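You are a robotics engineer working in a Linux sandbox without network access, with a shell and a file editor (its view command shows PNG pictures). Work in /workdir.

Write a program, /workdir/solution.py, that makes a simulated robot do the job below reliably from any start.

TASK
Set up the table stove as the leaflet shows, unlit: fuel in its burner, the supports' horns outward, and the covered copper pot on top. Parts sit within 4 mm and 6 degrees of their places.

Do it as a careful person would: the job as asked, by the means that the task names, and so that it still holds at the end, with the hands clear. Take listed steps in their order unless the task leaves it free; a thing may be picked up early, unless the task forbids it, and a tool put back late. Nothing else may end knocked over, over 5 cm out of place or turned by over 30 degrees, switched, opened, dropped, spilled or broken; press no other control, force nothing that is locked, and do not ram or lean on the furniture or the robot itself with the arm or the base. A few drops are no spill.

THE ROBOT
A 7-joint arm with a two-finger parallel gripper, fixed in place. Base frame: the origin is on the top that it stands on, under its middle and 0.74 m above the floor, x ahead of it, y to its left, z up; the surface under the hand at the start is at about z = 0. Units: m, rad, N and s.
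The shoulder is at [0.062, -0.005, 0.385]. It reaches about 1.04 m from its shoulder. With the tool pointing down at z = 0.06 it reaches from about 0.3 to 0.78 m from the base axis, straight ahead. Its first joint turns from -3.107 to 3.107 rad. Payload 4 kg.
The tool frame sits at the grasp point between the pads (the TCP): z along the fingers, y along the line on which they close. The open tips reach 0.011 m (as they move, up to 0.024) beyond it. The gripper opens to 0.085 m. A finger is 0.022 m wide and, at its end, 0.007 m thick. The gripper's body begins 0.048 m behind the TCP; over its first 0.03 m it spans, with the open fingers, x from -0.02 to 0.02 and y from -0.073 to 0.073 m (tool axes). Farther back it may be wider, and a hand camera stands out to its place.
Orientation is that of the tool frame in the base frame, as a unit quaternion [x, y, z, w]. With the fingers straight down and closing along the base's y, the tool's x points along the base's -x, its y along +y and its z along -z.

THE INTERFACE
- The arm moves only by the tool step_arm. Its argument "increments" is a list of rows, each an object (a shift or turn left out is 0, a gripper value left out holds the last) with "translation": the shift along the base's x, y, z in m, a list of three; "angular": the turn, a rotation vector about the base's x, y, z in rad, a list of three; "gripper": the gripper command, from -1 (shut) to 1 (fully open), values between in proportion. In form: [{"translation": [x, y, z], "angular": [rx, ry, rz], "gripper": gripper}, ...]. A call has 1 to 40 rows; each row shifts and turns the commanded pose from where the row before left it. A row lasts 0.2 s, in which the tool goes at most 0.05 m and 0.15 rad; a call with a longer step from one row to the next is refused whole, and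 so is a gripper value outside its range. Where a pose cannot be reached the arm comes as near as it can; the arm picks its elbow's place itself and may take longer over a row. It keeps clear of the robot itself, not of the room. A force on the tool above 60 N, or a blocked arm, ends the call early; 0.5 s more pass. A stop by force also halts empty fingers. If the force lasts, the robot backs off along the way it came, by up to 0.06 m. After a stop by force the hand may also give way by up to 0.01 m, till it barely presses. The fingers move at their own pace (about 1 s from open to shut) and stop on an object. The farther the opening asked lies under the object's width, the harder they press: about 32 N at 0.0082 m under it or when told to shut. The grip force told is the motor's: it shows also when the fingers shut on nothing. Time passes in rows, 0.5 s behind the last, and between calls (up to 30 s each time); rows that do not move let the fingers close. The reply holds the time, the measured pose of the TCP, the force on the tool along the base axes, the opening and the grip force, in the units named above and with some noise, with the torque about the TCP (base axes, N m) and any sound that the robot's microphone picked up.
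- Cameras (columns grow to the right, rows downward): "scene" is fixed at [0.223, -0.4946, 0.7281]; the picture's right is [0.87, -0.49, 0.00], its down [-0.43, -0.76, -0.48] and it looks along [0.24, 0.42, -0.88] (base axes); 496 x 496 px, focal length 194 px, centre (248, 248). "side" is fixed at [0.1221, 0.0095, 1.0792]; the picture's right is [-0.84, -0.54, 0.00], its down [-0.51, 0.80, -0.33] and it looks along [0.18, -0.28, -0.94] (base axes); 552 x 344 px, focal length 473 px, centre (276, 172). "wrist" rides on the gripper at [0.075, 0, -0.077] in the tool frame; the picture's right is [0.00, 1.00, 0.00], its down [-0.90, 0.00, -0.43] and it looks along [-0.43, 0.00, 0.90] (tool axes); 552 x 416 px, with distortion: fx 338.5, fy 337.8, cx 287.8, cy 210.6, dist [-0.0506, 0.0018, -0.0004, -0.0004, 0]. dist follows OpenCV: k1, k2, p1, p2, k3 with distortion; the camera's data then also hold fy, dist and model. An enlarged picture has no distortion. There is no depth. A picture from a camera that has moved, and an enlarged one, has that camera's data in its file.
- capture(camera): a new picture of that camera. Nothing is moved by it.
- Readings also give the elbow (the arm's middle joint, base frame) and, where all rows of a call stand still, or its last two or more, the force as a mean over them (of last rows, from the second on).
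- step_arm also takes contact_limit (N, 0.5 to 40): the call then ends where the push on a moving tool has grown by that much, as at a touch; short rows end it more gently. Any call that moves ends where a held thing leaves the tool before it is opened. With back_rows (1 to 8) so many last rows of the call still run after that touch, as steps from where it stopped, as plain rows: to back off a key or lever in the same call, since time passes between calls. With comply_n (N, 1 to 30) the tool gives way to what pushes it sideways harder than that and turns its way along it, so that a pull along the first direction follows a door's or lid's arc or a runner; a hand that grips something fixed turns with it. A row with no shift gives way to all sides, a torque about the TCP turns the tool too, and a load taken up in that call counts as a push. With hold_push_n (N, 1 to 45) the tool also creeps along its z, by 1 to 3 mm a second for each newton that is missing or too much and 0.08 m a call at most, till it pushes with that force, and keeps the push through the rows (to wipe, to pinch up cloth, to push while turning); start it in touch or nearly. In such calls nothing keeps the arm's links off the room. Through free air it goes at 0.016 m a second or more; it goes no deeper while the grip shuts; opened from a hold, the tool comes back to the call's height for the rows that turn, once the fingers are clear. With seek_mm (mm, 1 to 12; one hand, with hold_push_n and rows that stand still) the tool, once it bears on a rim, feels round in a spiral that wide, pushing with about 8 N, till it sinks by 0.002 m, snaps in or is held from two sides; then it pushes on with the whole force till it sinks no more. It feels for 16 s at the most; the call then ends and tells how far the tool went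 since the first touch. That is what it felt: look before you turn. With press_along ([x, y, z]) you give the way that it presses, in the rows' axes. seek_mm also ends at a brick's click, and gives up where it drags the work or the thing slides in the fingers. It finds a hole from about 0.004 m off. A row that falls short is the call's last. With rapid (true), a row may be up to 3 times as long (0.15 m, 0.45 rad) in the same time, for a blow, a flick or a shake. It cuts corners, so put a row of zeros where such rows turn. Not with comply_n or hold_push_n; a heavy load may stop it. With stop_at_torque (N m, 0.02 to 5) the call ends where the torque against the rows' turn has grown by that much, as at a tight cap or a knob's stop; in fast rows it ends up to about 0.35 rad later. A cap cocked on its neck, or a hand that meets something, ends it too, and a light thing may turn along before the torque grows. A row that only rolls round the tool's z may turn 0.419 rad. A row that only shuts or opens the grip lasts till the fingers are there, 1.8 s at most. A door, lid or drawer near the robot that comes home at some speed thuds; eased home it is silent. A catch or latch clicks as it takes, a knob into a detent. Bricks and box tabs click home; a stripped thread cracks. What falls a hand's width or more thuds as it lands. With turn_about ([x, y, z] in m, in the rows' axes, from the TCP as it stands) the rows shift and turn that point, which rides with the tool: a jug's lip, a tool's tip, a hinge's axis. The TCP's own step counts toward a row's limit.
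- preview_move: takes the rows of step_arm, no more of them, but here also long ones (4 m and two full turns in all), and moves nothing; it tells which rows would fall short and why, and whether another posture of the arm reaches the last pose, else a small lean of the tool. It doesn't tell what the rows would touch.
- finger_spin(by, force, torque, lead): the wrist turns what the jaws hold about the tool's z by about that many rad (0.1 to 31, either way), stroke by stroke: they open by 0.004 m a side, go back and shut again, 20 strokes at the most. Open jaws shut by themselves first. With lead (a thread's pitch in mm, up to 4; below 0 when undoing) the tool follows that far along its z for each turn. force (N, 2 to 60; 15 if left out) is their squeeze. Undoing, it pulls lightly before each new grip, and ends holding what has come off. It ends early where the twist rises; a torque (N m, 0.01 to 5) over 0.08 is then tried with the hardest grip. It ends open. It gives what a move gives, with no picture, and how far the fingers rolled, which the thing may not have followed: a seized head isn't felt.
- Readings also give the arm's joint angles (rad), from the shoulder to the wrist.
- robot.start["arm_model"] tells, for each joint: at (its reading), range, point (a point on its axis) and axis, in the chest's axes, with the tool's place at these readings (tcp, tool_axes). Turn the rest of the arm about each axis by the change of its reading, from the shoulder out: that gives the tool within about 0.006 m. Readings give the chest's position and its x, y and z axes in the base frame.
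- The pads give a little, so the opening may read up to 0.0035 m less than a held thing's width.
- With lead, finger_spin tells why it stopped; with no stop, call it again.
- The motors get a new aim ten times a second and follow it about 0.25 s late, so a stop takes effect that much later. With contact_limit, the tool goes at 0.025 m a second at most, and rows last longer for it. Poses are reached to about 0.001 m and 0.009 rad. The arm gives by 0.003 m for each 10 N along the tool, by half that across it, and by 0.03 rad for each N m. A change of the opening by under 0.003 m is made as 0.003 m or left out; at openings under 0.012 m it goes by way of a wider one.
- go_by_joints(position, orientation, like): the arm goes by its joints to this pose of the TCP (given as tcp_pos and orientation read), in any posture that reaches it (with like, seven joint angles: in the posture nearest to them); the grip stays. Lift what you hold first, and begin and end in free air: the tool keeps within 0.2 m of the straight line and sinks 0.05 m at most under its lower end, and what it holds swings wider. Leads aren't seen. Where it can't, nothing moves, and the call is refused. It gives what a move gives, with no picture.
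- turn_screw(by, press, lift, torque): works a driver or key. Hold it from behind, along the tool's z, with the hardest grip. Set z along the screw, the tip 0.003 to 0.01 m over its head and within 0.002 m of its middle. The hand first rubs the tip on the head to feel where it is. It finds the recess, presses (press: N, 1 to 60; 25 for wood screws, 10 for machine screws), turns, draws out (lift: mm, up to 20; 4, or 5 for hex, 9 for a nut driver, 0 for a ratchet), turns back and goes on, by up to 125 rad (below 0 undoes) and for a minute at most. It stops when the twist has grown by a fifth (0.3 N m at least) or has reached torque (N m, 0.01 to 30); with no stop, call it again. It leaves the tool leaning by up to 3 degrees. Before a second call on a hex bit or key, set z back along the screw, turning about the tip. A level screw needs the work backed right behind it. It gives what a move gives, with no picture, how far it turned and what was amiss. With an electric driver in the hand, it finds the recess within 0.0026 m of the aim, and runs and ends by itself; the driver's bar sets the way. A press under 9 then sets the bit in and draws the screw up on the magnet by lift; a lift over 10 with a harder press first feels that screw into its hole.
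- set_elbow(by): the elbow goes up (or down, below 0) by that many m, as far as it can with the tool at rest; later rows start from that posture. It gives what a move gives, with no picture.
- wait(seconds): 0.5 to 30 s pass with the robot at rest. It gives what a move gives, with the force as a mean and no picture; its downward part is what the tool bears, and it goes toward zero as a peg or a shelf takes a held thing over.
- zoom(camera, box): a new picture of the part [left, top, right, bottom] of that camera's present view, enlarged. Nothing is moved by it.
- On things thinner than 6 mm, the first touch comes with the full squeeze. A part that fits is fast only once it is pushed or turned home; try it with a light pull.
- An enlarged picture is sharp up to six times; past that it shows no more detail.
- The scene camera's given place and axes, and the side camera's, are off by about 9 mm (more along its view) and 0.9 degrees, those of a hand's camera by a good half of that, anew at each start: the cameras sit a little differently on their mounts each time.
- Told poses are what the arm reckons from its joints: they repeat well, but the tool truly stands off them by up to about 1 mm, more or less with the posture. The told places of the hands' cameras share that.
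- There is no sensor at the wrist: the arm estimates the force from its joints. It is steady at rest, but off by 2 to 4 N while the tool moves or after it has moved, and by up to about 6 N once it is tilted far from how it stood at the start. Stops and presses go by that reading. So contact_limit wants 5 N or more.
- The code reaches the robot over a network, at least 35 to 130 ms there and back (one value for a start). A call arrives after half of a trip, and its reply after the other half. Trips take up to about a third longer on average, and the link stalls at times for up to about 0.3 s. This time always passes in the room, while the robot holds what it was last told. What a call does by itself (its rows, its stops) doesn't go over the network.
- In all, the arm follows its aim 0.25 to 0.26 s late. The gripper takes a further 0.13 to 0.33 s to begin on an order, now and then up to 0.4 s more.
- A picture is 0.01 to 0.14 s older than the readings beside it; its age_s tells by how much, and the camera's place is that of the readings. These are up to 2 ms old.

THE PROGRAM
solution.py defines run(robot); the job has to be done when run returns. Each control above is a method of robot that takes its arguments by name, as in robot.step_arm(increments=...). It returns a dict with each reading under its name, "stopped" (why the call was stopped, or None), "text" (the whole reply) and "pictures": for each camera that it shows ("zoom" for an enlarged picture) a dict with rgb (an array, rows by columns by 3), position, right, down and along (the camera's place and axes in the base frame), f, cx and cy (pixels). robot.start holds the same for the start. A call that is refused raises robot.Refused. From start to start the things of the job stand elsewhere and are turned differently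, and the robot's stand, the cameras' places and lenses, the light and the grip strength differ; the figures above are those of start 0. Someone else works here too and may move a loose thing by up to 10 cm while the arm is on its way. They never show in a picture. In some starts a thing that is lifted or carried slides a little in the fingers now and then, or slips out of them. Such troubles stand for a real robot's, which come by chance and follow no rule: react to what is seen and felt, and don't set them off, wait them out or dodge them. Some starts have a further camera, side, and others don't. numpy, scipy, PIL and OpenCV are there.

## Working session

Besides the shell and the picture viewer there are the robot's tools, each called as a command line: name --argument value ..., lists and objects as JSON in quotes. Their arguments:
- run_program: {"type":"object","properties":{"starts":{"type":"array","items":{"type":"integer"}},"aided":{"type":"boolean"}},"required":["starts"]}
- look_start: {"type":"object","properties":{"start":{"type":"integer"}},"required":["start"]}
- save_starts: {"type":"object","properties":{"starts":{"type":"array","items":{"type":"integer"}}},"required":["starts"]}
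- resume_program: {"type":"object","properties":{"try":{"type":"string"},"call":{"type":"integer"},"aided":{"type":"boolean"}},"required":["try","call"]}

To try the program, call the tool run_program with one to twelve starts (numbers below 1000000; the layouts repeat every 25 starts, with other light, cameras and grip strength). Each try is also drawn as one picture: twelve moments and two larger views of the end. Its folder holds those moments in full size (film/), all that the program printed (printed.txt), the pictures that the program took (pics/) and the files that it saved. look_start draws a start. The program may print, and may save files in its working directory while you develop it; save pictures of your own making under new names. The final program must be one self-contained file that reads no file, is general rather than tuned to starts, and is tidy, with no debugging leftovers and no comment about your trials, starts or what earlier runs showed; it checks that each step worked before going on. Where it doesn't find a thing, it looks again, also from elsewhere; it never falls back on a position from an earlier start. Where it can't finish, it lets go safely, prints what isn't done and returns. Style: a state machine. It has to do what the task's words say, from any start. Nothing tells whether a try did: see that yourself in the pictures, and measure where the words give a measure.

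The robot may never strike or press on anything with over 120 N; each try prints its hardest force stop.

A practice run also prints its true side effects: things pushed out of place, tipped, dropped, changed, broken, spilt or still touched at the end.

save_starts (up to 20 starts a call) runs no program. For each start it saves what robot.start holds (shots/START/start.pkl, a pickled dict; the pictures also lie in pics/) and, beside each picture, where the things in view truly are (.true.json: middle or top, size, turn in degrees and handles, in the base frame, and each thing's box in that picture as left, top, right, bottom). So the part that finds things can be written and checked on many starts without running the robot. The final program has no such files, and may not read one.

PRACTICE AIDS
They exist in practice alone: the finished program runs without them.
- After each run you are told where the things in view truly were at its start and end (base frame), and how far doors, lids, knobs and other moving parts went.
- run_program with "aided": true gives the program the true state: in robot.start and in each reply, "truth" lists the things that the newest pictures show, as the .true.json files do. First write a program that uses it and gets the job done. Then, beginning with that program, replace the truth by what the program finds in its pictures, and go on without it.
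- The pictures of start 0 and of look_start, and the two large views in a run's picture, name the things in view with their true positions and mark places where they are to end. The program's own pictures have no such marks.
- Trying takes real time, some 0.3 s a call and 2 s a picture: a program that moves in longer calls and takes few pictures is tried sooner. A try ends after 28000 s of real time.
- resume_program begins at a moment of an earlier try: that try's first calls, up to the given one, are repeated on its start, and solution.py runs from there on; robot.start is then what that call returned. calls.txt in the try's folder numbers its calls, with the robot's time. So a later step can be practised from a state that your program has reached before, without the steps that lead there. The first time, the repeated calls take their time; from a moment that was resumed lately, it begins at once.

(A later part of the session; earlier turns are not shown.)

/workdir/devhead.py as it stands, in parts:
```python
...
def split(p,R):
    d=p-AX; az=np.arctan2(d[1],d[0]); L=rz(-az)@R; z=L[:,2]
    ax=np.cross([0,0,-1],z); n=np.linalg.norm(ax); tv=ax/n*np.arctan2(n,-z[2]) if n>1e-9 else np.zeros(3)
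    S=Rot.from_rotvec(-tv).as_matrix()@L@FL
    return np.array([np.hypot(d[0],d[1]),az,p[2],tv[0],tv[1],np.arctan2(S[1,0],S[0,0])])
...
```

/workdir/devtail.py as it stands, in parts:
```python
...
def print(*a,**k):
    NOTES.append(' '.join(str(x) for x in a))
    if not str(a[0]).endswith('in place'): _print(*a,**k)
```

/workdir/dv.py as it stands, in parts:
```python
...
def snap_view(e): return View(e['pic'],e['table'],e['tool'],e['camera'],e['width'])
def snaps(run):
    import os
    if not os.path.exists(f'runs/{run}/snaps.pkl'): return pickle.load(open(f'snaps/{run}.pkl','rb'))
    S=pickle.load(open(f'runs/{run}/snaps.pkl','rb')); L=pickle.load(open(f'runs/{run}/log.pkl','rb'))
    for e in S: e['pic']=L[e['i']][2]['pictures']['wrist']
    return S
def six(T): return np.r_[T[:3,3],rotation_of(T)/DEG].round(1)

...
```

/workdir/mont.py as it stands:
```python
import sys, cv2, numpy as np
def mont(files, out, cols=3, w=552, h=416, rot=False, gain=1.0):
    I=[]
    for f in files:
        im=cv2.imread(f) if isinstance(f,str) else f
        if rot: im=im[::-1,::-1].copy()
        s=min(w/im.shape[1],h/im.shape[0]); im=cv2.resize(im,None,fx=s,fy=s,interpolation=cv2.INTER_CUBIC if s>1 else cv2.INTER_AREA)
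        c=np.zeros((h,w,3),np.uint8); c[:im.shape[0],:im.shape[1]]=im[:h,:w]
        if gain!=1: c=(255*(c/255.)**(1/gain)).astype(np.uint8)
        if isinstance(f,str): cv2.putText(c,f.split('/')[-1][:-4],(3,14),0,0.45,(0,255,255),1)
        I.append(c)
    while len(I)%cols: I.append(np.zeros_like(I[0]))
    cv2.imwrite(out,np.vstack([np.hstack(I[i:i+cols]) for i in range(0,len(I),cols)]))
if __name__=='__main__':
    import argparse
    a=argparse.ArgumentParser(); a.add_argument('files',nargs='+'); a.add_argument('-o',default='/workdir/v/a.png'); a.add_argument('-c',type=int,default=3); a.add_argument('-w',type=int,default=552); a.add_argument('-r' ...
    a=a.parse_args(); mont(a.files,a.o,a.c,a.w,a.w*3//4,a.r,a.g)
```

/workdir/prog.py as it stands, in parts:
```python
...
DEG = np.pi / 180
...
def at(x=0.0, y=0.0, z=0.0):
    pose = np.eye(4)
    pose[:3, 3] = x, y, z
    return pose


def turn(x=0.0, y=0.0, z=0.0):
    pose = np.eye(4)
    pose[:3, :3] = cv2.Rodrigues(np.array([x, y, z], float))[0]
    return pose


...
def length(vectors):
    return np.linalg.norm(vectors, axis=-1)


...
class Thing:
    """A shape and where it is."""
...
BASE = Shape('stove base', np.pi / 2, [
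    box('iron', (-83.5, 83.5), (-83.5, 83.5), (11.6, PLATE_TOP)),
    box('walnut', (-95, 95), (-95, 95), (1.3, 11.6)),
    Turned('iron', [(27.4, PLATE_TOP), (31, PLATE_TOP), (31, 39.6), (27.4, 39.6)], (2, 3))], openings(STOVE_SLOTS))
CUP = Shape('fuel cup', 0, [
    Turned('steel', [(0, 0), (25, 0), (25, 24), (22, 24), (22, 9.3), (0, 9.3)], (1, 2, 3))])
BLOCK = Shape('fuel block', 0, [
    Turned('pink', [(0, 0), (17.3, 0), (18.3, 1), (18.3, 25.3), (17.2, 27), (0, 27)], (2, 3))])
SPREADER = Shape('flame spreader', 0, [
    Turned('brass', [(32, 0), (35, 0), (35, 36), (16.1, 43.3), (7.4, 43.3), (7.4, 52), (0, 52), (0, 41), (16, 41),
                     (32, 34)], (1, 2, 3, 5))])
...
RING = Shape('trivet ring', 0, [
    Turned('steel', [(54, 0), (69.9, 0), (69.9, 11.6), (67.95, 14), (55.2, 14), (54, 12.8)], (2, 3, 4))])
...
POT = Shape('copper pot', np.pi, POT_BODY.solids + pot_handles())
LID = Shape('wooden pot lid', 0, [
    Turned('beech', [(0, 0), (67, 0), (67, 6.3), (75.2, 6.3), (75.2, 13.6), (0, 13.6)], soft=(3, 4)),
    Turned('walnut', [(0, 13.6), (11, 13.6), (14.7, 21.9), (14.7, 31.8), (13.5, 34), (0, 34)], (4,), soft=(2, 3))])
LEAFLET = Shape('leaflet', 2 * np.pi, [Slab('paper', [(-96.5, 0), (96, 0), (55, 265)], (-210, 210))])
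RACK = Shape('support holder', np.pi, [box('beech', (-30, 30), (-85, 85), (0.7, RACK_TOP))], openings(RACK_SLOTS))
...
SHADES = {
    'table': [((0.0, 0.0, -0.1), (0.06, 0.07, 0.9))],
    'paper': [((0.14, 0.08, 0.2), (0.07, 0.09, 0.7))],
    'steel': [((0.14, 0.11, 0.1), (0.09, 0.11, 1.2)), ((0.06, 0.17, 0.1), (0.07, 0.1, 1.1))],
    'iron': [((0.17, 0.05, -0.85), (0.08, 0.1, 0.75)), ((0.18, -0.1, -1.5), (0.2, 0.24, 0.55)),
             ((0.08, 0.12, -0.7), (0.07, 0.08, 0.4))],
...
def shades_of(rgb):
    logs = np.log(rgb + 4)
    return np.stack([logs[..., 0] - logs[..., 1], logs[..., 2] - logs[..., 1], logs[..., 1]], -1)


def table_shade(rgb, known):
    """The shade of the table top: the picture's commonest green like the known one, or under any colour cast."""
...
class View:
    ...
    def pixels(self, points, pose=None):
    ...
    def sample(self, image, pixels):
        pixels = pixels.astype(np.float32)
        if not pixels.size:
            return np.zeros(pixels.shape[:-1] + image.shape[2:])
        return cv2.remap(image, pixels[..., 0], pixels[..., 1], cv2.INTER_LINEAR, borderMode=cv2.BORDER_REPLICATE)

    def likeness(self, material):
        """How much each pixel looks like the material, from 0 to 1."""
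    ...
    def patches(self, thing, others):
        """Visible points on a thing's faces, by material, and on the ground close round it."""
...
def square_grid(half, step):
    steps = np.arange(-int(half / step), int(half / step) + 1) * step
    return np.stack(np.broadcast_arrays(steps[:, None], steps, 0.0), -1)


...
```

run_program --starts '[327,330,331,333,335,336,337,339,341,343,347,348]'

```text
start 327: the program ran to its end; ended at 407 s after 263 calls; force stops 0; side effects: none; picture: runs/021_start327/film.png
truly, at the start (base frame, m): stove base middle [0.494, -0.082, 0.021], turned -35.0 degrees; fuel cup middle [0.389, -0.247, 0.012], turned -166.0 degrees; fuel block middle [0.254, -0.243, 0.014], turned -93.0 degrees; flame spreader middle [0.446, 0.184, 0.026], turned -9.0 degrees; pot support middle [0.535, -0.304, 0.05], turned 59.0 degrees; pot support middle [0.571, -0.326, 0.05], turned 59.0 degrees; pot support middle [0.607, -0.348, 0.05], turned 59.0 degrees; pot support middle [0.643, -0.37, 0.05], turned 59.0 degrees; trivet ring middle [0.296, 0.027, 0.007], turned -39.0 degrees; copper pot middle [0.717, -0.244, 0.028], turned -38.0 degrees; wooden pot lid middle [0.221, 0.237, 0.017], turned 21.0 degrees; support holder middle [0.589, -0.338, 0.011], turned -31.0 degrees
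truly, at the end (base frame, m): stove base middle [0.494, -0.082, 0.021], turned -35.0 degrees; fuel cup middle [0.494, -0.083, 0.046], turned -166.0 degrees; fuel block middle [0.493, -0.083, 0.057], turned -127.0 degrees; flame spreader middle [0.494, -0.082, 0.06], turned -28.0 degrees; pot support middle [0.532, -0.028, 0.062], turned 55.0 degrees; pot support middle [0.547, -0.12, 0.062], turned -35.0 degrees; pot support middle [0.44, -0.044, 0.062], turned 145.0 degrees; pot support middle [0.455, -0.136, 0.062], turned -125.0 degrees; trivet ring middle [0.494, -0.083, 0.103], turned 16.0 degrees; copper pot middle [0.493, -0.083, 0.129], turned -36.0 degrees; wooden pot lid middle [0.492, -0.082, 0.167], turned 31.0 degrees; leaflet middle [0.76, 0.046, 0.133], turned -46.0 degrees; support holder middle [0.589, -0.338, 0.011], turned -31.0 degrees
camera [0.9, 3.2, 2.3, -0.6, -0.4, -0.4] found 7
The stove is set up.
calls 264 t 406.9 wall 599

start 330: the program ran to its end; ended at 486 s after 309 calls; force stops 0; side effects: none; picture: runs/021_start330/film.png
truly, at the start (base frame, m): stove base middle [0.342, -0.139, 0.021], turned -89.0 degrees; fuel cup middle [0.183, 0.026, 0.012], turned -26.0 degrees; fuel block middle [0.205, -0.207, 0.014], turned -27.0 degrees; flame spreader middle [0.376, 0.021, 0.026], turned 17.0 degrees; pot support middle [0.238, -0.309, 0.05], turned -19.0 degrees; pot support middle [0.224, -0.349, 0.05], turned -19.0 degrees; pot support middle [0.211, -0.389, 0.05], turned -19.0 degrees; pot support middle [0.197, -0.429, 0.05], turned -19.0 degrees; trivet ring middle [0.239, 0.162, 0.007], turned -85.0 degrees; copper pot middle [0.381, -0.41, 0.028], turned -94.0 degrees; wooden pot lid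 middle [0.432, 0.278, 0.017], turned 65.0 degrees; support holder middle [0.217, -0.369, 0.011], turned -109.0 degrees; leaflet middle [0.574, -0.16, 0.133], turned -90.0 degrees
truly, at the end (base frame, m): stove base middle [0.342, -0.139, 0.021], turned -89.0 degrees; fuel cup middle [0.342, -0.139, 0.046], turned -10.0 degrees; fuel block middle [0.342, -0.139, 0.057], turned -41.0 degrees; flame spreader middle [0.342, -0.139, 0.06], turned -9.0 degrees; pot support middle [0.408, -0.138, 0.062], turned 1.0 degrees; pot support middle [0.341, -0.072, 0.062], turned 91.0 degrees; pot support middle [0.343, -0.204, 0.062], turned -88.0 degrees; pot support middle [0.276, -0.139, 0.062], turned -179.0 degrees; trivet ring middle [0.342, -0.138, 0.103], turned -114.0 degrees; copper pot middle [0.343, -0.14, 0.129], turned -91.0 degrees; wooden pot lid middle [0.342, -0.138, 0.167], turned 15.0 degrees; leaflet middle [0.577, -0.165, 0.133], turned -91.0 degrees; support holder middle [0.217, -0.368, 0.011], turned -109.0 degrees
camera [0.1, -0.3, -13.1, 0.3, -0.2, 0.2] found 7
#72 step_arm stopped: stopped in row 4: the held thing left the tool; the commanded pose is now the measured one 0.0593
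pick: stopped in row 4: the held thing left the tool; the commanded pose is now the measured one
#80 found ['0.87 378 16 26 up 0.00 0.00 1.00']
#234 go_by_joints stopped: the held thing left the tool; the commanded pose is now the measured one 0.0
place: the copper pot has slipped
#244 found ['0.87 395 -402 28 up 0.00 0.00 1.00']
#279 go_by_joints stopped: the held thing left the tool; the commanded pose is now the measured one 0.0
place: the wooden pot lid has slipped
#287 found ['0.80 450 124 17 up 0.00 0.00 1.00']
The stove is set up.
calls 310 t 485.6 wall 680

start 331: the program ran to its end; ended at 362 s after 249 calls; force stops 0; side effects: none; picture: runs/021_start331/film.png
truly, at the start (base frame, m): stove base middle [0.394, 0.075, 0.021], turned -35.0 degrees; fuel cup middle [0.248, 0.167, 0.012], turned 51.0 degrees; fuel block middle [0.255, 0.27, 0.014], turned 140.0 degrees; flame spreader middle [0.184, 0.033, 0.026], turned 65.0 degrees; pot support middle [0.463, -0.164, 0.05], turned 25.0 degrees; pot support middle [0.481, -0.202, 0.05], turned 25.0 degrees; pot support middle [0.499, -0.24, 0.05], turned 25.0 degrees; pot support middle [0.517, -0.278, 0.05], turned 25.0 degrees; trivet ring middle [0.115, 0.282, 0.007], turned -43.0 degrees; copper pot middle [0.597, -0.071, 0.028], turned -47.0 degrees; wooden pot lid middle [0.267, 0.513, 0.017], turned -163.0 degrees; leaflet middle [0.608, 0.187, 0.133], turned -45.0 degrees; support holder middle [0.489, -0.222, 0.011], turned -65.0 degrees
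truly, at the end (base frame, m): stove base middle [0.394, 0.075, 0.021], turned -35.0 degrees; fuel cup middle [0.394, 0.075, 0.046], turned 46.0 degrees; fuel block middle [0.394, 0.076, 0.057], turned 150.0 degrees; flame spreader middle [0.394, 0.076, 0.06], turned 105.0 degrees; pot support middle [0.432, 0.129, 0.062], turned 55.0 degrees; pot support middle [0.34, 0.113, 0.062], turned 145.0 degrees; pot support middle [0.448, 0.037, 0.062], turned -34.0 degrees; pot support middle [0.356, 0.021, 0.062], turned -125.0 degrees; trivet ring middle [0.395, 0.076, 0.103], turned -63.0 degrees; copper pot middle [0.395, 0.074, 0.129], turned -35.0 degrees; wooden pot lid middle [0.394, 0.075, 0.167], turned -168.0 degrees; leaflet middle [0.608, 0.187, 0.133], turned -45.0 degrees; support holder middle [0.489, -0.221, 0.011], turned -65.0 degrees
camera [0.4, -5.4, -1.2, -0.4, -0.2, 0.2] found 7
The stove is set up.
calls 250 t 361.8 wall 532

start 333: the program ran to its end; ended at 272 s after 241 calls; force stops 0; side effects: none; picture: runs/021_start333/film.png
truly, at the start (base frame, m): stove base middle [0.43, 0.349, 0.021], turned -3.0 degrees; fuel cup middle [0.377, 0.177, 0.012], turned -83.0 degrees; fuel block middle [0.228, 0.336, 0.014], turned 19.0 degrees; flame spreader middle [0.193, 0.445, 0.026], turned -123.0 degrees; pot support middle [0.585, 0.132, 0.05], turned 119.0 degrees; pot support middle [0.621, 0.153, 0.05], turned 119.0 degrees; pot support middle [0.658, 0.173, 0.05], turned 119.0 degrees; pot support middle [0.694, 0.194, 0.05], turned 119.0 degrees; trivet ring middle [0.163, 0.221, 0.007], turned -1.0 degrees; copper pot middle [0.682, 0.367, 0.028], turned -7.0 degrees; wooden pot lid middle [0.034,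 0.468, 0.017], turned 98.0 degrees; leaflet middle [0.5, 0.567, 0.133], turned 0.0 degrees
truly, at the end (base frame, m): stove base middle [0.43, 0.349, 0.021], turned -3.0 degrees; fuel cup middle [0.377, 0.177, 0.012], turned -83.0 degrees; fuel block middle [0.228, 0.336, 0.014], turned 19.0 degrees; flame spreader middle [0.193, 0.445, 0.026], turned -123.0 degrees; pot support middle [0.585, 0.132, 0.05], turned 119.0 degrees; pot support middle [0.621, 0.153, 0.05], turned 119.0 degrees; pot support middle [0.658, 0.173, 0.05], turned 119.0 degrees; pot support middle [0.694, 0.194, 0.05], turned 119.0 degrees; trivet ring middle [0.163, 0.221, 0.007], turned -1.0 degrees; copper pot middle [0.682, 0.367, 0.028], turned -7.0 degrees; wooden pot lid middle [0.034, 0.468, 0.017], turned 98.0 degrees; leaflet middle [0.5, 0.567, 0.133], turned 0.0 degrees; support holder middle [0.64, 0.162, 0.011], turned 29.0 degrees
camera [0.0, 0.0, 0.0, 0.0, 0.0, 0.0] found 0
measure: the stove base is not where it was
camera [0.0, 0.0, 0.0, 0.0, 0.0, 0.0] found 0
measure: the stove base is not where it was
camera [0.0, 0.0, 0.0, 0.0, 0.0, 0.0] found 0
measure: the stove base is not where it was
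camera [0.0, 0.0, 0.0, 0.0, 0.0, 0.0] found 0
measure: the stove base is not where it was
camera [0.0, 0.0, 0.0, 0.0, 0.0, 0.0] found 0
measure: the stove base is not where it was
camera [0.0, 0.0, 0.0, 0.0, 0.0, 0.0] found 0
measure: the stove base is not where it was
camera [0.0, 0.0, 0.0, 0.0, 0.0, 0.0] found 0
measure: the stove base is not where it was
camera [0.0, 0.0, 0.0, 0.0, 0.0, 0.0] found 0
measure: the stove base is not where it was
camera [0.0, 0.0, 0.0, 0.0, 0.0, 0.0] found 0
measure: the stove base is not where it was
camera [0.0, 0.0, 0.0, 0.0, 0.0, 0.0] found 0
measure: the stove base is not where it was
camera [0.0, 0.0, 0.0, 0.0, 0.0, 0.0] found 0
measure: the stove base is not where it was
camera [0.0, 0.0, 0.0, 0.0, 0.0, 0.0] found 0
measure: the stove base is not where it was
camera [0.0, 0.0, 0.0, 0.0, 0.0, 0.0] found 0
measure: the stove base is not where it was
camera [0.0, 0.0, 0.0, 0.0, 0.0, 0.0] found 0
measure: the stove base is not where it was
camera [0.0, 0.0, 0.0, 0.0, 0.0, 0.0] found 0
measure: the stove base is not where it was
camera [0.0, 0.0, 0.0, 0.0, 0.0, 0.0] found 0
measure: the stove base is not where it was
camera [0.0, 0.0, 0.0, 0.0, 0.0, 0.0] found 0
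measure: the stove base is not where it was
camera [0.0, 0.0, 0.0, 0.0, 0.0, 0.0] found 0
measure: the stove base is not where it was
camera [0.0, 0.0, 0.0, 0.0, 0.0, 0.0] found 0
measure: the stove base is not where it was
camera [0.0, 0.0, 0.0, 0.0, 0.0, 0.0] found 0
measure: the stove base is not where it was
Not done: fuel cup, fuel block, flame spreader, pot support, pot support, pot support, pot support, trivet ring, copper pot, wooden pot lid
calls 242 t 271.9 wall 339

start 335: the program ran to its end; ended at 413 s after 270 calls; force stops 0; side effects: none; picture: runs/021_start335/film.png
truly, at the start (base frame, m): stove base middle [0.299, -0.434, 0.021], turned -89.0 degrees; fuel cup middle [0.116, -0.383, 0.012], turned 12.0 degrees; fuel block middle [0.246, -0.291, 0.014], turned -54.0 degrees; flame spreader middle [0.36, -0.264, 0.026], turned 25.0 degrees; pot support middle [0.135, -0.551, 0.05], turned -6.0 degrees; pot support middle [0.131, -0.592, 0.05], turned -6.0 degrees; pot support middle [0.126, -0.634, 0.05], turned -6.0 degrees; pot support middle [0.122, -0.676, 0.05], turned -6.0 degrees; trivet ring middle [0.127, -0.227, 0.007], turned -84.0 degrees; copper pot middle [0.323, -0.664, 0.028], turned -98.0 degrees; wooden pot lid middle [0.359, -0.032, 0.017], turned -89.0 degrees; leaflet middle [0.574, -0.46, 0.133], turned -90.0 degrees; support holder middle [0.128, -0.613, 0.011], turned -96.0 degrees
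truly, at the end (base frame, m): stove base middle [0.299, -0.434, 0.021], turned -89.0 degrees; fuel cup middle [0.299, -0.434, 0.046], turned 55.0 degrees; fuel block middle [0.299, -0.433, 0.057], turned -23.0 degrees; flame spreader middle [0.299, -0.434, 0.06], turned 26.0 degrees; pot support middle [0.366, -0.433, 0.062], turned 1.0 degrees; pot support middle [0.299, -0.368, 0.062], turned 91.0 degrees; pot support middle [0.301, -0.5, 0.062], turned -89.0 degrees; pot support middle [0.233, -0.434, 0.062], turned -179.0 degrees; trivet ring middle [0.3, -0.435, 0.103], turned -7.0 degrees; copper pot middle [0.299, -0.434, 0.129], turned -89.0 degrees; wooden pot lid middle [0.3, -0.433, 0.167], turned -89.0 degrees; leaflet middle [0.574, -0.46, 0.133], turned -90.0 degrees; support holder middle [0.127, -0.613, 0.011], turned -96.0 degrees
camera [1.6, 2.3, -1.5, 0.1, 0.3, -0.0] found 7
#28 step_arm stopped: stopped in row 4: the held thing left the tool; the commanded pose is now the measured one 0.0344
pick: stopped in row 4: the held thing left the tool; the commanded pose is now the measured one
#37 found ['0.88 116 -380 12 up 0.00 0.00 1.00']
The stove is set up.
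calls 271 t 413.1 wall 605

start 336: the program ran to its end; ended at 366 s after 249 calls; force stops 0; side effects: none; picture: runs/021_start336/film.png
truly, at the start (base frame, m): stove base middle [0.261, -0.48, 0.021], turned -86.0 degrees; fuel cup middle [0.063, -0.539, 0.012], turned -24.0 degrees; fuel block middle [0.086, -0.445, 0.014], turned -81.0 degrees; flame spreader middle [0.322, -0.286, 0.026], turned -178.0 degrees; pot support middle [0.085, -0.641, 0.05], turned 24.0 degrees; pot support middle [0.102, -0.679, 0.05], turned 24.0 degrees; pot support middle [0.119, -0.718, 0.05], turned 24.0 degrees; pot support middle [0.136, -0.756, 0.05], turned 24.0 degrees; trivet ring middle [0.079, -0.223, 0.007], turned -57.0 degrees; copper pot middle [0.289, -0.784, 0.028], turned -105.0 degrees; wooden pot lid middle [0.362, -0.125, 0.017], turned 109.0 degrees; support holder middle [0.11, -0.699, 0.011], turned -66.0 degrees
truly, at the end (base frame, m): stove base middle [0.261, -0.48, 0.021], turned -86.0 degrees; fuel cup middle [0.261, -0.48, 0.046], turned 10.0 degrees; fuel block middle [0.261, -0.479, 0.057], turned -47.0 degrees; flame spreader middle [0.261, -0.479, 0.06], turned 142.0 degrees; pot support middle [0.256, -0.414, 0.062], turned 95.0 degrees; pot support middle [0.327, -0.474, 0.062], turned 5.0 degrees; pot support middle [0.266, -0.545, 0.062], turned -86.0 degrees; pot support middle [0.195, -0.485, 0.062], turned -176.0 degrees; trivet ring middle [0.261, -0.481, 0.103], turned -128.0 degrees; copper pot middle [0.26, -0.481, 0.129], turned -87.0 degrees; wooden pot lid middle [0.261, -0.48, 0.167], turned 113.0 degrees; leaflet middle [0.509, -0.543, 0.133], turned -93.0 degrees; support holder middle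 [0.11, -0.698, 0.011], turned -66.0 degrees
camera [4.7, 2.0, -11.5, 0.3, 0.2, -0.2] found 7
The stove is set up.
calls 250 t 365.5 wall 538

start 337: the program ran to its end; ended at 418 s after 282 calls; force stops 0; side effects: none; picture: runs/021_start337/film.png
truly, at the start (base frame, m): stove base middle [0.408, 0.153, 0.021], turned 103.0 degrees; fuel cup middle [0.295, 0.351, 0.012], turned 142.0 degrees; fuel block middle [0.418, 0.338, 0.014], turned -120.0 degrees; flame spreader middle [0.462, 0.42, 0.026], turned 100.0 degrees; pot support middle [0.688, 0.156, 0.05], turned 115.0 degrees; pot support middle [0.726, 0.173, 0.05], turned 115.0 degrees; pot support middle [0.764, 0.191, 0.05], turned 115.0 degrees; pot support middle [0.802, 0.208, 0.05], turned 115.0 degrees; trivet ring middle [0.163, 0.277, 0.007], turned -4.0 degrees; copper pot middle [0.733, 0.363, 0.028], turned -13.0 degrees; wooden pot lid middle [0.119, 0.471, 0.017], turned 114.0 degrees
truly, at the end (base frame, m): stove base middle [0.408, 0.153, 0.021], turned 103.0 degrees; fuel cup middle [0.408, 0.154, 0.046], turned 124.0 degrees; fuel block middle [0.408, 0.154, 0.057], turned -153.0 degrees; flame spreader middle [0.408, 0.154, 0.06], turned 52.0 degrees; pot support middle [0.394, 0.218, 0.062], turned 103.0 degrees; pot support middle [0.473, 0.168, 0.062], turned 12.0 degrees; pot support middle [0.423, 0.089, 0.062], turned -78.0 degrees; pot support middle [0.344, 0.139, 0.062], turned -167.0 degrees; trivet ring middle [0.409, 0.153, 0.103], turned -37.0 degrees; copper pot middle [0.41, 0.153, 0.129], turned 11.0 degrees; wooden pot lid middle [0.408, 0.153, 0.167], turned 67.0 degrees
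camera [-0.4, 6.7, 3.1, -0.2, -0.4, -0.1] found 7
place: the pot support has shifted in the fingers
#226 step_arm stopped: stopped in row 4: the held thing left the tool; the commanded pose is now the measured one 0.0
pick: stopped in row 4: the held thing left the tool; the commanded pose is now the measured one
#235 found ['0.90 733 362 28 up 0.00 0.00 1.00']
The stove is set up.
calls 283 t 418.0 wall 578

start 339: the program ran to its end; ended at 346 s after 247 calls; force stops 0; side effects: none; picture: runs/021_start339/film.png
truly, at the start (base frame, m): stove base middle [0.034, -0.479, 0.021], turned 137.0 degrees; fuel cup middle [0.279, -0.51, 0.012], turned -77.0 degrees; fuel block middle [0.232, -0.417, 0.014], turned -43.0 degrees; flame spreader middle [0.203, -0.607, 0.026], turned 151.0 degrees; pot support middle [0.106, -0.335, 0.05], turned -143.0 degrees; pot support middle [0.081, -0.301, 0.05], turned -143.0 degrees; pot support middle [0.055, -0.268, 0.05], turned -143.0 degrees; pot support middle [0.03, -0.235, 0.05], turned -143.0 degrees; trivet ring middle [0.376, -0.589, 0.007], turned 135.0 degrees; copper pot middle [-0.176, -0.348, 0.028], turned 135.0 degrees; wooden pot lid middle [0.305, -0.817, 0.017], turned 125.0 degrees; leaflet middle [-0.177, -0.619, 0.133], turned 137.0 degrees; support holder middle [0.069, -0.284, 0.011], turned 127.0 degrees
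truly, at the end (base frame, m): stove base middle [0.034, -0.479, 0.021], turned 137.0 degrees; fuel cup middle [0.035, -0.479, 0.046], turned -104.0 degrees; fuel block middle [0.035, -0.478, 0.057], turned -86.0 degrees; flame spreader middle [0.034, -0.479, 0.06], turned 168.0 degrees; pot support middle [0.079, -0.431, 0.062], turned 47.0 degrees; pot support middle [0.083, -0.524, 0.062], turned -44.0 degrees; pot support middle [-0.01, -0.527, 0.062], turned -133.0 degrees; pot support middle [-0.014, -0.433, 0.062], turned 137.0 degrees; trivet ring middle [0.034, -0.48, 0.103], turned 77.0 degrees; copper pot middle [0.034, -0.48, 0.129], turned 138.0 degrees; wooden pot lid middle [0.033, -0.479, 0.167], turned 142.0 degrees; leaflet middle [-0.177, -0.619, 0.133], turned 137.0 degrees; support holder middle [0.069, -0.284, 0.011], turned 127.0 degrees
camera [0.4, -1.6, 1.4, 0.1, -0.4, -0.5] found 7
The stove is set up.
calls 248 t 345.5 wall 523

start 341: the program ran to its end; ended at 374 s after 270 calls; force stops 0; side effects: none; picture: runs/021_start341/film.png
truly, at the start (base frame, m): stove base middle [0.476, 0.29, 0.021], turned 6.0 degrees; fuel cup middle [0.308, 0.065, 0.012], turned 133.0 degrees; fuel block middle [0.314, 0.323, 0.014], turned 74.0 degrees; flame spreader middle [0.501, 0.089, 0.026], turned 148.0 degrees; pot support middle [0.625, 0.189, 0.05], turned 76.0 degrees; pot support middle [0.666, 0.18, 0.05], turned 76.0 degrees; pot support middle [0.707, 0.17, 0.05], turned 76.0 degrees; pot support middle [0.748, 0.16, 0.05], turned 76.0 degrees; trivet ring middle [0.195, 0.193, 0.007], turned -2.0 degrees; copper pot middle [0.736, 0.319, 0.028], turned 1.0 degrees; wooden pot lid middle [0.126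, 0.457, 0.017], turned -17.0 degrees; leaflet middle [0.533, 0.516, 0.133], turned -2.0 degrees; support holder middle [0.686, 0.174, 0.011], turned -14.0 degrees
truly, at the end (base frame, m): stove base middle [0.476, 0.29, 0.021], turned 6.0 degrees; fuel cup middle [0.476, 0.289, 0.046], turned -162.0 degrees; fuel block middle [0.476, 0.291, 0.057], turned 79.0 degrees; flame spreader middle [0.477, 0.291, 0.06], turned -177.0 degrees; pot support middle [0.47, 0.356, 0.062], turned 95.0 degrees; pot support middle [0.542, 0.297, 0.062], turned 6.0 degrees; pot support middle [0.411, 0.284, 0.062], turned -174.0 degrees; pot support middle [0.482, 0.224, 0.062], turned -85.0 degrees; trivet ring middle [0.476, 0.29, 0.103], turned 33.0 degrees; copper pot middle [0.476, 0.289, 0.129], turned 4.0 degrees; wooden pot lid middle [0.475, 0.291, 0.167], turned -103.0 degrees; leaflet middle [0.533, 0.516, 0.133], turned -2.0 degrees; support holder middle [0.686, 0.173, 0.011], turned -14.0 degrees
camera [-1.7, 3.1, 0.8, -0.1, 0.1, 0.5] found 7
pick: the fingers do not get round the trivet ring
The stove is set up.
calls 271 t 374.4 wall 551

start 343: the program ran to its end; ended at 429 s after 277 calls; force stops 0; side effects: none; picture: runs/021_start343/film.png
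truly, at the start (base frame, m): stove base middle [0.549, -0.062, 0.021], turned -42.0 degrees; fuel cup middle [0.28, 0.007, 0.012], turned 50.0 degrees; fuel block middle [0.329, 0.15, 0.014], turned -32.0 degrees; flame spreader middle [0.461, 0.088, 0.026], turned 73.0 degrees; pot support middle [0.572, -0.266, 0.05], turned 14.0 degrees; pot support middle [0.582, -0.307, 0.05], turned 14.0 degrees; pot support middle [0.593, -0.348, 0.05], turned 14.0 degrees; pot support middle [0.603, -0.388, 0.05], turned 14.0 degrees; trivet ring middle [0.31, -0.176, 0.007], turned 21.0 degrees; copper pot middle [0.743, -0.255, 0.028], turned -43.0 degrees; wooden pot lid middle [0.373, 0.301, 0.017], turned 35.0 degrees; leaflet middle [0.731, 0.08, 0.133], turned -45.0 degrees
truly, at the end (base frame, m): stove base middle [0.549, -0.062, 0.021], turned -42.0 degrees; fuel cup middle [0.55, -0.063, 0.046], turned 114.0 degrees; fuel block middle [0.549, -0.062, 0.057], turned -29.0 degrees; flame spreader middle [0.55, -0.062, 0.06], turned 77.0 degrees; pot support middle [0.593, -0.013, 0.062], turned 48.0 degrees; pot support middle [0.598, -0.106, 0.062], turned -42.0 degrees; pot support middle [0.5, -0.017, 0.062], turned 138.0 degrees; pot support middle [0.504, -0.111, 0.062], turned -132.0 degrees; trivet ring middle [0.55, -0.063, 0.103], turned 100.0 degrees; copper pot middle [0.55, -0.061, 0.129], turned -44.0 degrees; wooden pot lid middle [0.548, -0.062, 0.167], turned 37.0 degrees; leaflet middle [0.731, 0.08, 0.133], turned -45.0 degrees; support holder middle [0.586, -0.328, 0.011], turned -76.0 degrees
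camera [-0.7, 4.0, -18.2, -0.3, -0.1, 0.0] found 7
#104 step_arm stopped: stopped in row 4: the held thing left the tool; the commanded pose is now the measured one 0.0
pick: stopped in row 4: the held thing left the tool; the commanded pose is now the measured one
#115 found ['0.71 571 -266 50 up 0.00 0.00 1.00']
place: the copper pot has shifted in the fingers
The stove is set up.
calls 278 t 429.0 wall 664

start 347: the program ran to its end; ended at 558 s after 328 calls; force stops 0; side effects: none; picture: runs/021_start347/film.png
truly, at the start (base frame, m): stove base middle [0.596, -0.126, 0.021], turned -44.0 degrees; fuel cup middle [0.339, -0.196, 0.012], turned -148.0 degrees; fuel block middle [0.455, -0.252, 0.014], turned 113.0 degrees; flame spreader middle [0.479, 0.037, 0.026], turned 179.0 degrees; pot support middle [0.58, -0.34, 0.05], turned 52.0 degrees; pot support middle [0.613, -0.365, 0.05], turned 52.0 degrees; pot support middle [0.646, -0.391, 0.05], turned 52.0 degrees; pot support middle [0.679, -0.417, 0.05], turned 52.0 degrees; trivet ring middle [0.288, 0.107, 0.007], turned -34.0 degrees; copper pot middle [0.812, -0.312, 0.028], turned -29.0 degrees; wooden pot lid middle [0.492, 0.286, 0.017], turned -46.0 degrees; leaflet middle [0.766, 0.045, 0.133], turned -45.0 degrees
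truly, at the end (base frame, m): stove base middle [0.596, -0.126, 0.021], turned -44.0 degrees; fuel cup middle [0.596, -0.125, 0.046], turned -4.0 degrees; fuel block middle [0.596, -0.126, 0.057], turned 145.0 degrees; flame spreader middle [0.597, -0.126, 0.06], turned 144.0 degrees; pot support middle [0.643, -0.078, 0.062], turned 46.0 degrees; pot support middle [0.549, -0.08, 0.062], turned 136.0 degrees; pot support middle [0.644, -0.172, 0.062], turned -44.0 degrees; pot support middle [0.551, -0.173, 0.062], turned -134.0 degrees; trivet ring middle [0.597, -0.126, 0.103], turned -18.0 degrees; copper pot middle [0.597, -0.126, 0.129], turned -43.0 degrees; wooden pot lid middle [0.596, -0.125, 0.167], turned -45.0 degrees; leaflet middle [0.766, 0.045, 0.133], turned -45.0 degrees; support holder middle [0.629, -0.379, 0.011], turned -38.0 degrees
camera [3.0, 1.5, -6.0, 0.6, 0.2, -0.3] found 6
#33 go_by_joints stopped: the held thing left the tool; the commanded pose is now the measured one 0.0267
place: the fuel cup has slipped
#42 found ['0.84 368 -194 12 up 0.00 0.00 1.00']
#95 go_by_joints stopped: the held thing left the tool; the commanded pose is now the measured one 0.0459
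place: the flame spreader has slipped
#104 found ['0.88 481 35 26 up 0.00 0.00 1.00']
pick: the fingers do not get round the trivet ring
#246 go_by_joints stopped: the held thing left the tool; the commanded pose is now the measured one 0.0
place: the trivet ring has slipped
#254 found ['0.83 438 67 7 up 0.00 0.00 1.00']
#282 found ['0.79 812 -312 28 up 0.00 0.00 1.00']
The stove is set up.
calls 329 t 558.4 wall 764

start 348: the program ran to its end; ended at 418 s after 310 calls; force stops 0; side effects: none; picture: runs/021_start348/film.png
truly, at the start (base frame, m): stove base middle [0.478, 0.242, 0.021], turned -5.0 degrees; fuel cup middle [0.449, 0.056, 0.012], turned -84.0 degrees; fuel block middle [0.318, 0.159, 0.014], turned -81.0 degrees; flame spreader middle [0.304, 0.283, 0.026], turned -167.0 degrees; pot support middle [0.636, 0.132, 0.05], turned 60.0 degrees; pot support middle [0.673, 0.111, 0.05], turned 60.0 degrees; pot support middle [0.709, 0.091, 0.05], turned 60.0 degrees; pot support middle [0.746, 0.07, 0.05], turned 60.0 degrees; trivet ring middle [0.171, 0.21, 0.007], turned -3.0 degrees; copper pot middle [0.715, 0.301, 0.028], turned 7.0 degrees; wooden pot lid middle [0.12, 0.431, 0.017], turned 37.0 degrees; support holder middle [0.691, 0.1, 0.011], turned -30.0 degrees
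truly, at the end (base frame, m): stove base middle [0.478, 0.242, 0.021], turned -5.0 degrees; fuel cup middle [0.478, 0.241, 0.046], turned -62.0 degrees; fuel block middle [0.478, 0.241, 0.057], turned -117.0 degrees; flame spreader middle [0.477, 0.242, 0.06], turned 158.0 degrees; pot support middle [0.483, 0.307, 0.062], turned 85.0 degrees; pot support middle [0.544, 0.236, 0.062], turned -5.0 degrees; pot support middle [0.413, 0.248, 0.062], turned 175.0 degrees; pot support middle [0.473, 0.176, 0.062], turned -95.0 degrees; trivet ring middle [0.479, 0.242, 0.103], turned -55.0 degrees; copper pot middle [0.479, 0.242, 0.129], turned -6.0 degrees; wooden pot lid middle [0.478, 0.242, 0.167], turned 32.0 degrees; leaflet middle [0.51, 0.524, 0.133], turned 0.0 degrees; support holder middle [0.691, 0.1, 0.011], turned -30.0 degrees
camera [-2.0, -5.3, 2.8, 0.4, -0.1, 0.4] found 7
place: the fuel cup stops 9 mm short
place: the fuel cup has shifted in the fingers
place: the fuel cup stops 8 mm short
place: the fuel cup stops 7 mm short
place: the fuel cup has shifted in the fingers
place: the fuel cup stops 6 mm short
place: the fuel cup stops 8 mm short
place: the fuel cup has shifted in the fingers
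The stove is set up.
calls 311 t 418.5 wall 635
```

```bash
cd /workdir; cat > t_333.py <<'E'
from dv import *
run='021_start333'; S=snaps(run); L=pickle.load(open(f'runs/{run}/log.pkl','rb')); I=[]
for e in S[:6]:
    v=snap_view(e); print(e['i'],e['state'],e['table'],v.table,[ (t[0],six(t[1])) for t in e['things'] if t[0]=='stove base'])
    I.append(e['pic']['rgb'][...,::-1].copy())
for e in S[4:5]+S[:1]:
    v=snap_view(e); I.append(cv2.cvtColor((255*v.likeness('iron')).astype(np.uint8),cv2.COLOR_GRAY2BGR))
I.append(L[0][2]['pictures']['scene']['rgb'][...,::-1].copy())
mont(I,'v/a.png',3,500,376)
E
rm -f v/a.png; python3 t_333.py
```

```text
2 survey [-0.29  0.09  4.84] [-0.29  0.09  4.78] []
6 survey [-0.29  0.09  4.84] [-0.3   0.1   4.39] [('stove base', array([420. , 359.8,   0. ,   0. ,   0. ,  -3. ]))]
8 survey [-0.29  0.09  4.84] [-0.29  0.09  4.83] [('stove base', array([420. , 359.8,   0. ,   0. ,   0. ,  -3. ]))]
10 survey [-0.29  0.09  4.84] [-0.31  0.11  4.44] [('stove base', array([420. , 359.8,   0. ,   0. ,   0. ,  -3. ]))]
12 measure [-0.29  0.09  4.84] [-0.28  0.06  4.42] [('stove base', array([420. , 359.8,   0. ,   0. ,   0. ,  -3. ]))]
14 survey [-0.29  0.09  4.84] [-0.29  0.09  4.64] []
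```

View /workdir/v/a.png

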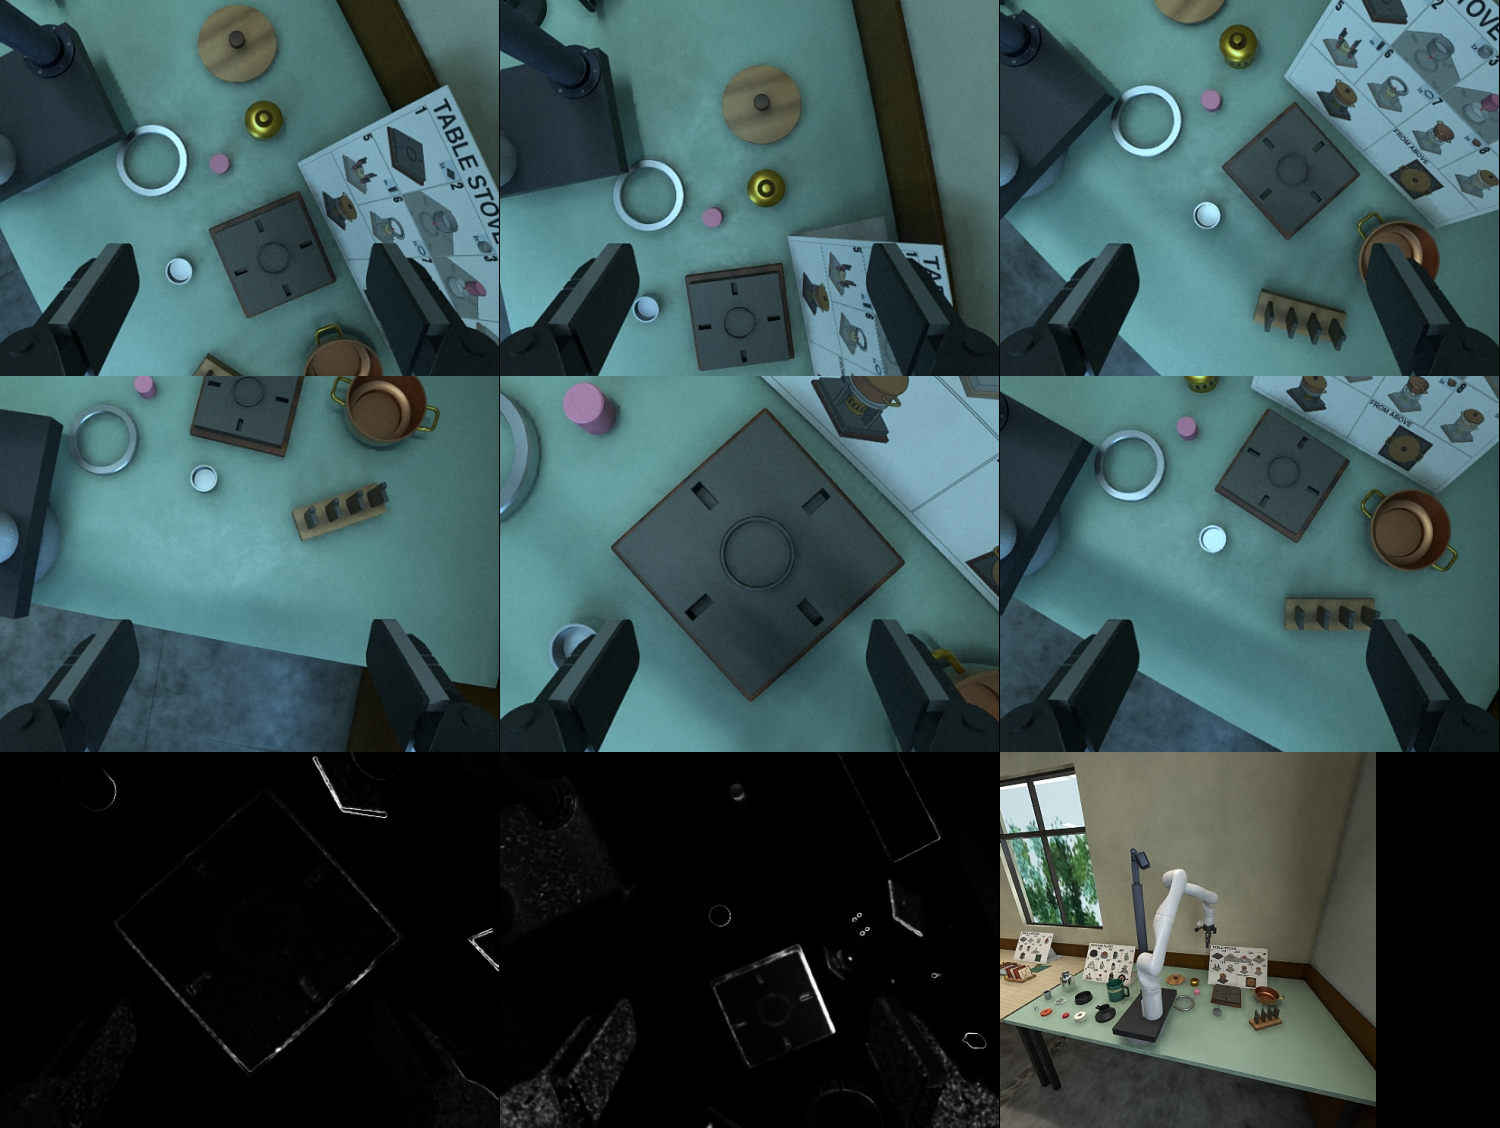

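```bash
cd /workdir; cat > t_333b.py <<'E'
from dv import *
run='021_start333'; S=snaps(run)
T=[Thing(BASE,at(430,349,0)@turn(z=-3*DEG)),Thing(CUP,at(377,177)),Thing(BLOCK,at(228,336)),Thing(SPREADER,at(193,445)),Thing(RING,at(163,221)),Thing(POT,at(682,367)@turn(z=-7*DEG)),Thing(LID,at(34,468)),Thing(RACK,at(640,162)@turn(z=119*DEG)),Thing(LEAFLET,at(500,567-0)@turn(z=90*DEG))]
for e in (S[2],S[4]):
    v=snap_view(e); sh=shades_of(cv2.GaussianBlur(v.rgb,(0,0),1.5)); print('table',v.table,np.exp(v.table[2]))
    for t in T:
        for m,p in v.patches(t,[o for o in T if o is not t])[:2]:
            if m and len(p)>8:
                x=v.sample(sh,v.pixels(p[:,None]))[:,0]-v.table; print('  ',t.shape.name,m,np.median(x,0),'model',SHADES[m][0][0],'like %.2f'%v.sample(v.likeness(m),v.pixels(p[:,None])).mean())
E
python3 t_333b.py; ls shots | wc -l; ls shots/3 shots/3/pics
```

```text
table [-0.29  0.09  4.83] 124.77098
   stove base iron [ 0.01 -0.04 -0.59] model (0.17, 0.05, -0.85) like 0.03
   fuel cup steel [ 0.02 -0.    0.44] model (0.14, 0.11, 0.1) like 0.04
   fuel block pink [ 0.47  0.16 -0.  ] model (0.57, 0.22, -0.3) like 0.73
   flame spreader brass [ 0.25 -0.99 -0.52] model (0.35, -1.0, -0.6) like 0.83
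   trivet ring steel [-0.01 -0.04  0.33] model (0.14, 0.11, 0.1) like 0.02
   copper pot copper [ 0.45 -0.36 -0.86] model (0.59, -0.29, -0.5) like 0.47
   wooden pot lid beech [ 0.28 -0.34 -0.15] model (0.39, -0.25, -0.55) like 0.20
   support holder beech [ 0.21 -0.26 -0.69] model (0.39, -0.25, -0.55) like 0.04
   leaflet paper [0.   0.   0.22] model (0.14, 0.08, 0.2) like 0.01
table [-0.28  0.06  4.42] 83.306404
   stove base iron [ 0.01 -0.01 -0.16] model (0.17, 0.05, -0.85) like 0.01
   fuel cup steel [-0.07  0.07 -0.2 ] model (0.14, 0.11, 0.1) like 0.02
   fuel block pink [0.47 0.19 0.43] model (0.57, 0.22, -0.3) like 0.65
   trivet ring steel [-0.15 -0.02  0.15] model (0.14, 0.11, 0.1) like 0.02
   leaflet paper [-0.    0.03  0.73] model (0.14, 0.08, 0.2) like 0.02
25
shots/3:
pics
start.pkl

shots/3/pics:
000_scene.json
000_scene.png
000_scene.true.json
000_side.json
000_side.png
000_side.true.json
000_wrist.json
000_wrist.png
000_wrist.true.json
```

save_starts --starts '[1000,1001,1002,1003,1004,1005,1006,1007,1008,1009,1010,1011,1012,1013,1014,1015,1016,1017,1018,1019]'

```text
shots/1000: start.pkl, pics/000_scene.true.json, pics/000_wrist.true.json, pics/000_side.true.json
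shots/1001: start.pkl, pics/000_scene.true.json, pics/000_wrist.true.json, pics/000_side.true.json
shots/1002: start.pkl, pics/000_scene.true.json, pics/000_wrist.true.json, pics/000_side.true.json
shots/1003: start.pkl, pics/000_scene.true.json, pics/000_wrist.true.json, pics/000_side.true.json
shots/1004: start.pkl, pics/000_scene.true.json, pics/000_wrist.true.json, pics/000_side.true.json
shots/1005: start.pkl, pics/000_scene.true.json, pics/000_wrist.true.json, pics/000_side.true.json
shots/1006: start.pkl, pics/000_scene.true.json, pics/000_wrist.true.json, pics/000_side.true.json
shots/1007: start.pkl, pics/000_scene.true.json, pics/000_wrist.true.json, pics/000_side.true.json
shots/1008: start.pkl, pics/000_scene.true.json, pics/000_wrist.true.json, pics/000_side.true.json
shots/1009: start.pkl, pics/000_scene.true.json, pics/000_wrist.true.json, pics/000_side.true.json
shots/1010: start.pkl, pics/000_scene.true.json, pics/000_wrist.true.json, pics/000_side.true.json
shots/1011: start.pkl, pics/000_scene.true.json, pics/000_wrist.true.json, pics/000_side.true.json
shots/1012: start.pkl, pics/000_scene.true.json, pics/000_wrist.true.json, pics/000_side.true.json
shots/1013: start.pkl, pics/000_scene.true.json, pics/000_wrist.true.json, pics/000_side.true.json
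shots/1014: start.pkl, pics/000_scene.true.json, pics/000_wrist.true.json, pics/000_side.true.json
shots/1015: start.pkl, pics/000_scene.true.json, pics/000_wrist.true.json, pics/000_side.true.json
shots/1016: start.pkl, pics/000_scene.true.json, pics/000_wrist.true.json, pics/000_side.true.json
shots/1017: start.pkl, pics/000_scene.true.json, pics/000_wrist.true.json, pics/000_side.true.json
shots/1018: start.pkl, pics/000_scene.true.json, pics/000_wrist.true.json, pics/000_side.true.json
shots/1019: start.pkl, pics/000_scene.true.json, pics/000_wrist.true.json, pics/000_side.true.json
```

```bash
cd /workdir; cat > t_cast.py <<'E'
from dv import *
import glob,os
P={}
for d in sorted(glob.glob('runs/01[4-9]*')+glob.glob('runs/02*')):
    s=int(d.split('start')[1])
    if s in P or not os.path.exists(d+'/log.pkl'): continue
    try: L=pickle.load(open(d+'/log.pkl','rb')); c=[e for e in L if e[0]=='capture']; P[s]=dict(start=L[0][2],first=c[0][2])
    except Exception as ex: pass
for d in glob.glob('shots/*'):
    s=int(d[6:])
    if s not in P: P[s]=dict(start=pickle.load(open(d+'/start.pkl','rb')))
pickle.dump(P,open('casts.pkl','wb')); print(len(P),sum('first' in p for p in P.values()))
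E
python3 t_cast.py; cat > t_cast2.py <<'E'
from dv import *
P=pickle.load(open('casts.pkl','rb'))
def modes(rgb):
    sh=shades_of(cv2.blur(rgb.astype(np.float32),(5,5)))[::5,::5].reshape(-1,3); sh=sh[sh[:,2]>3.8]; n=rgb.size/75; out=[]
    G=square_grid(.7,.02).reshape(-1,3)[:,:2]+[-.1,-.15]
    near=length(sh[:,:2]-G[:,None])<.05
    for _ in range(2):
        b=near[near.sum(1).argmax()]; m=np.median(sh[b],0); out.append((m,b.sum()/n)); near=near&(length(sh[:,:2]-m[:2])>.09)
    return out
R=[]
for s,p in sorted(P.items()):
    r=p.get('first',p['start']); pic=r['pictures']['wrist']; rgb=pic['rgb'].astype(np.float32)
    old=table_shade(cv2.GaussianBlur(rgb,(0,0),.7),None); (m,a),(m2,a2)=modes(rgb)
    f=shades_of(np.vstack([rgb[330:380,60:90].reshape(-1,3),rgb[330:380,450:480].reshape(-1,3)]).mean(0))
    R.append((s,'first' in p,old,m,a,m2,a2,f))
    if length(old[:2]-m[:2])>.04 or a<.3: print(s,'first' in p,'old',old,'mode',m,round(a,2),'2nd',m2,round(a2,2),'finger',f)
M=np.array([r[3] for r in R if r[4]>.3]); F=np.array([r[7] for r in R if r[4]>.3]); print(len(M))
u=(M[:,0]-M[:,1])/2; w=(M[:,0]+M[:,1])/2
for n,x in (('u',u),('w',w),('g',M[:,2]),('f-r',(F-M)[:,0]),('f-b',(F-M)[:,1])): print(n,np.percentile(x,[0,2,10,50,90,98,100]),x.std().round(3))
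E
python3 t_cast2.py
```

```text
101 66
9 False old [-0.15 -0.15  4.75] mode [-0.03 -0.04  4.96] 0.44 2nd [-0.15 -0.15  4.75] 0.22 finger [-0.07 -0.03  3.57]
333 True old [-0.29  0.09  4.84] mode [-0.42  0.    4.91] 0.39 2nd [-0.29  0.09  4.75] 0.21 finger [-0.34  0.07  3.81]
1000 False old [-0.14 -0.16  4.64] mode [ 0.   -0.09  4.74] 0.31 2nd [-0.14 -0.16  4.63] 0.28 finger [-0.03 -0.11  3.34]
1005 False old [-0.12 -0.17  4.74] mode [-0.01 -0.06  4.87] 0.44 2nd [-0.12 -0.17  4.74] 0.29 finger [-0.04 -0.03  3.99]
1009 False old [-0.12 -0.14  4.72] mode [-0.   -0.03  4.89] 0.46 2nd [-0.12 -0.14  4.72] 0.19 finger [-0.06  0.01  3.53]
101
u [-0.21 -0.04 -0.03 -0.    0.03  0.09  0.09] 0.032
w [-0.21 -0.16 -0.15 -0.14 -0.12 -0.04 -0.02] 0.025
g [4.44 4.57 4.72 4.86 4.96 5.03 5.18] 0.109
f-r [-0.06 -0.04  0.03  0.08  0.14  0.16  0.23] 0.048
f-b [-0.13 -0.02  0.01  0.06  0.13  0.16  0.19] 0.052
```

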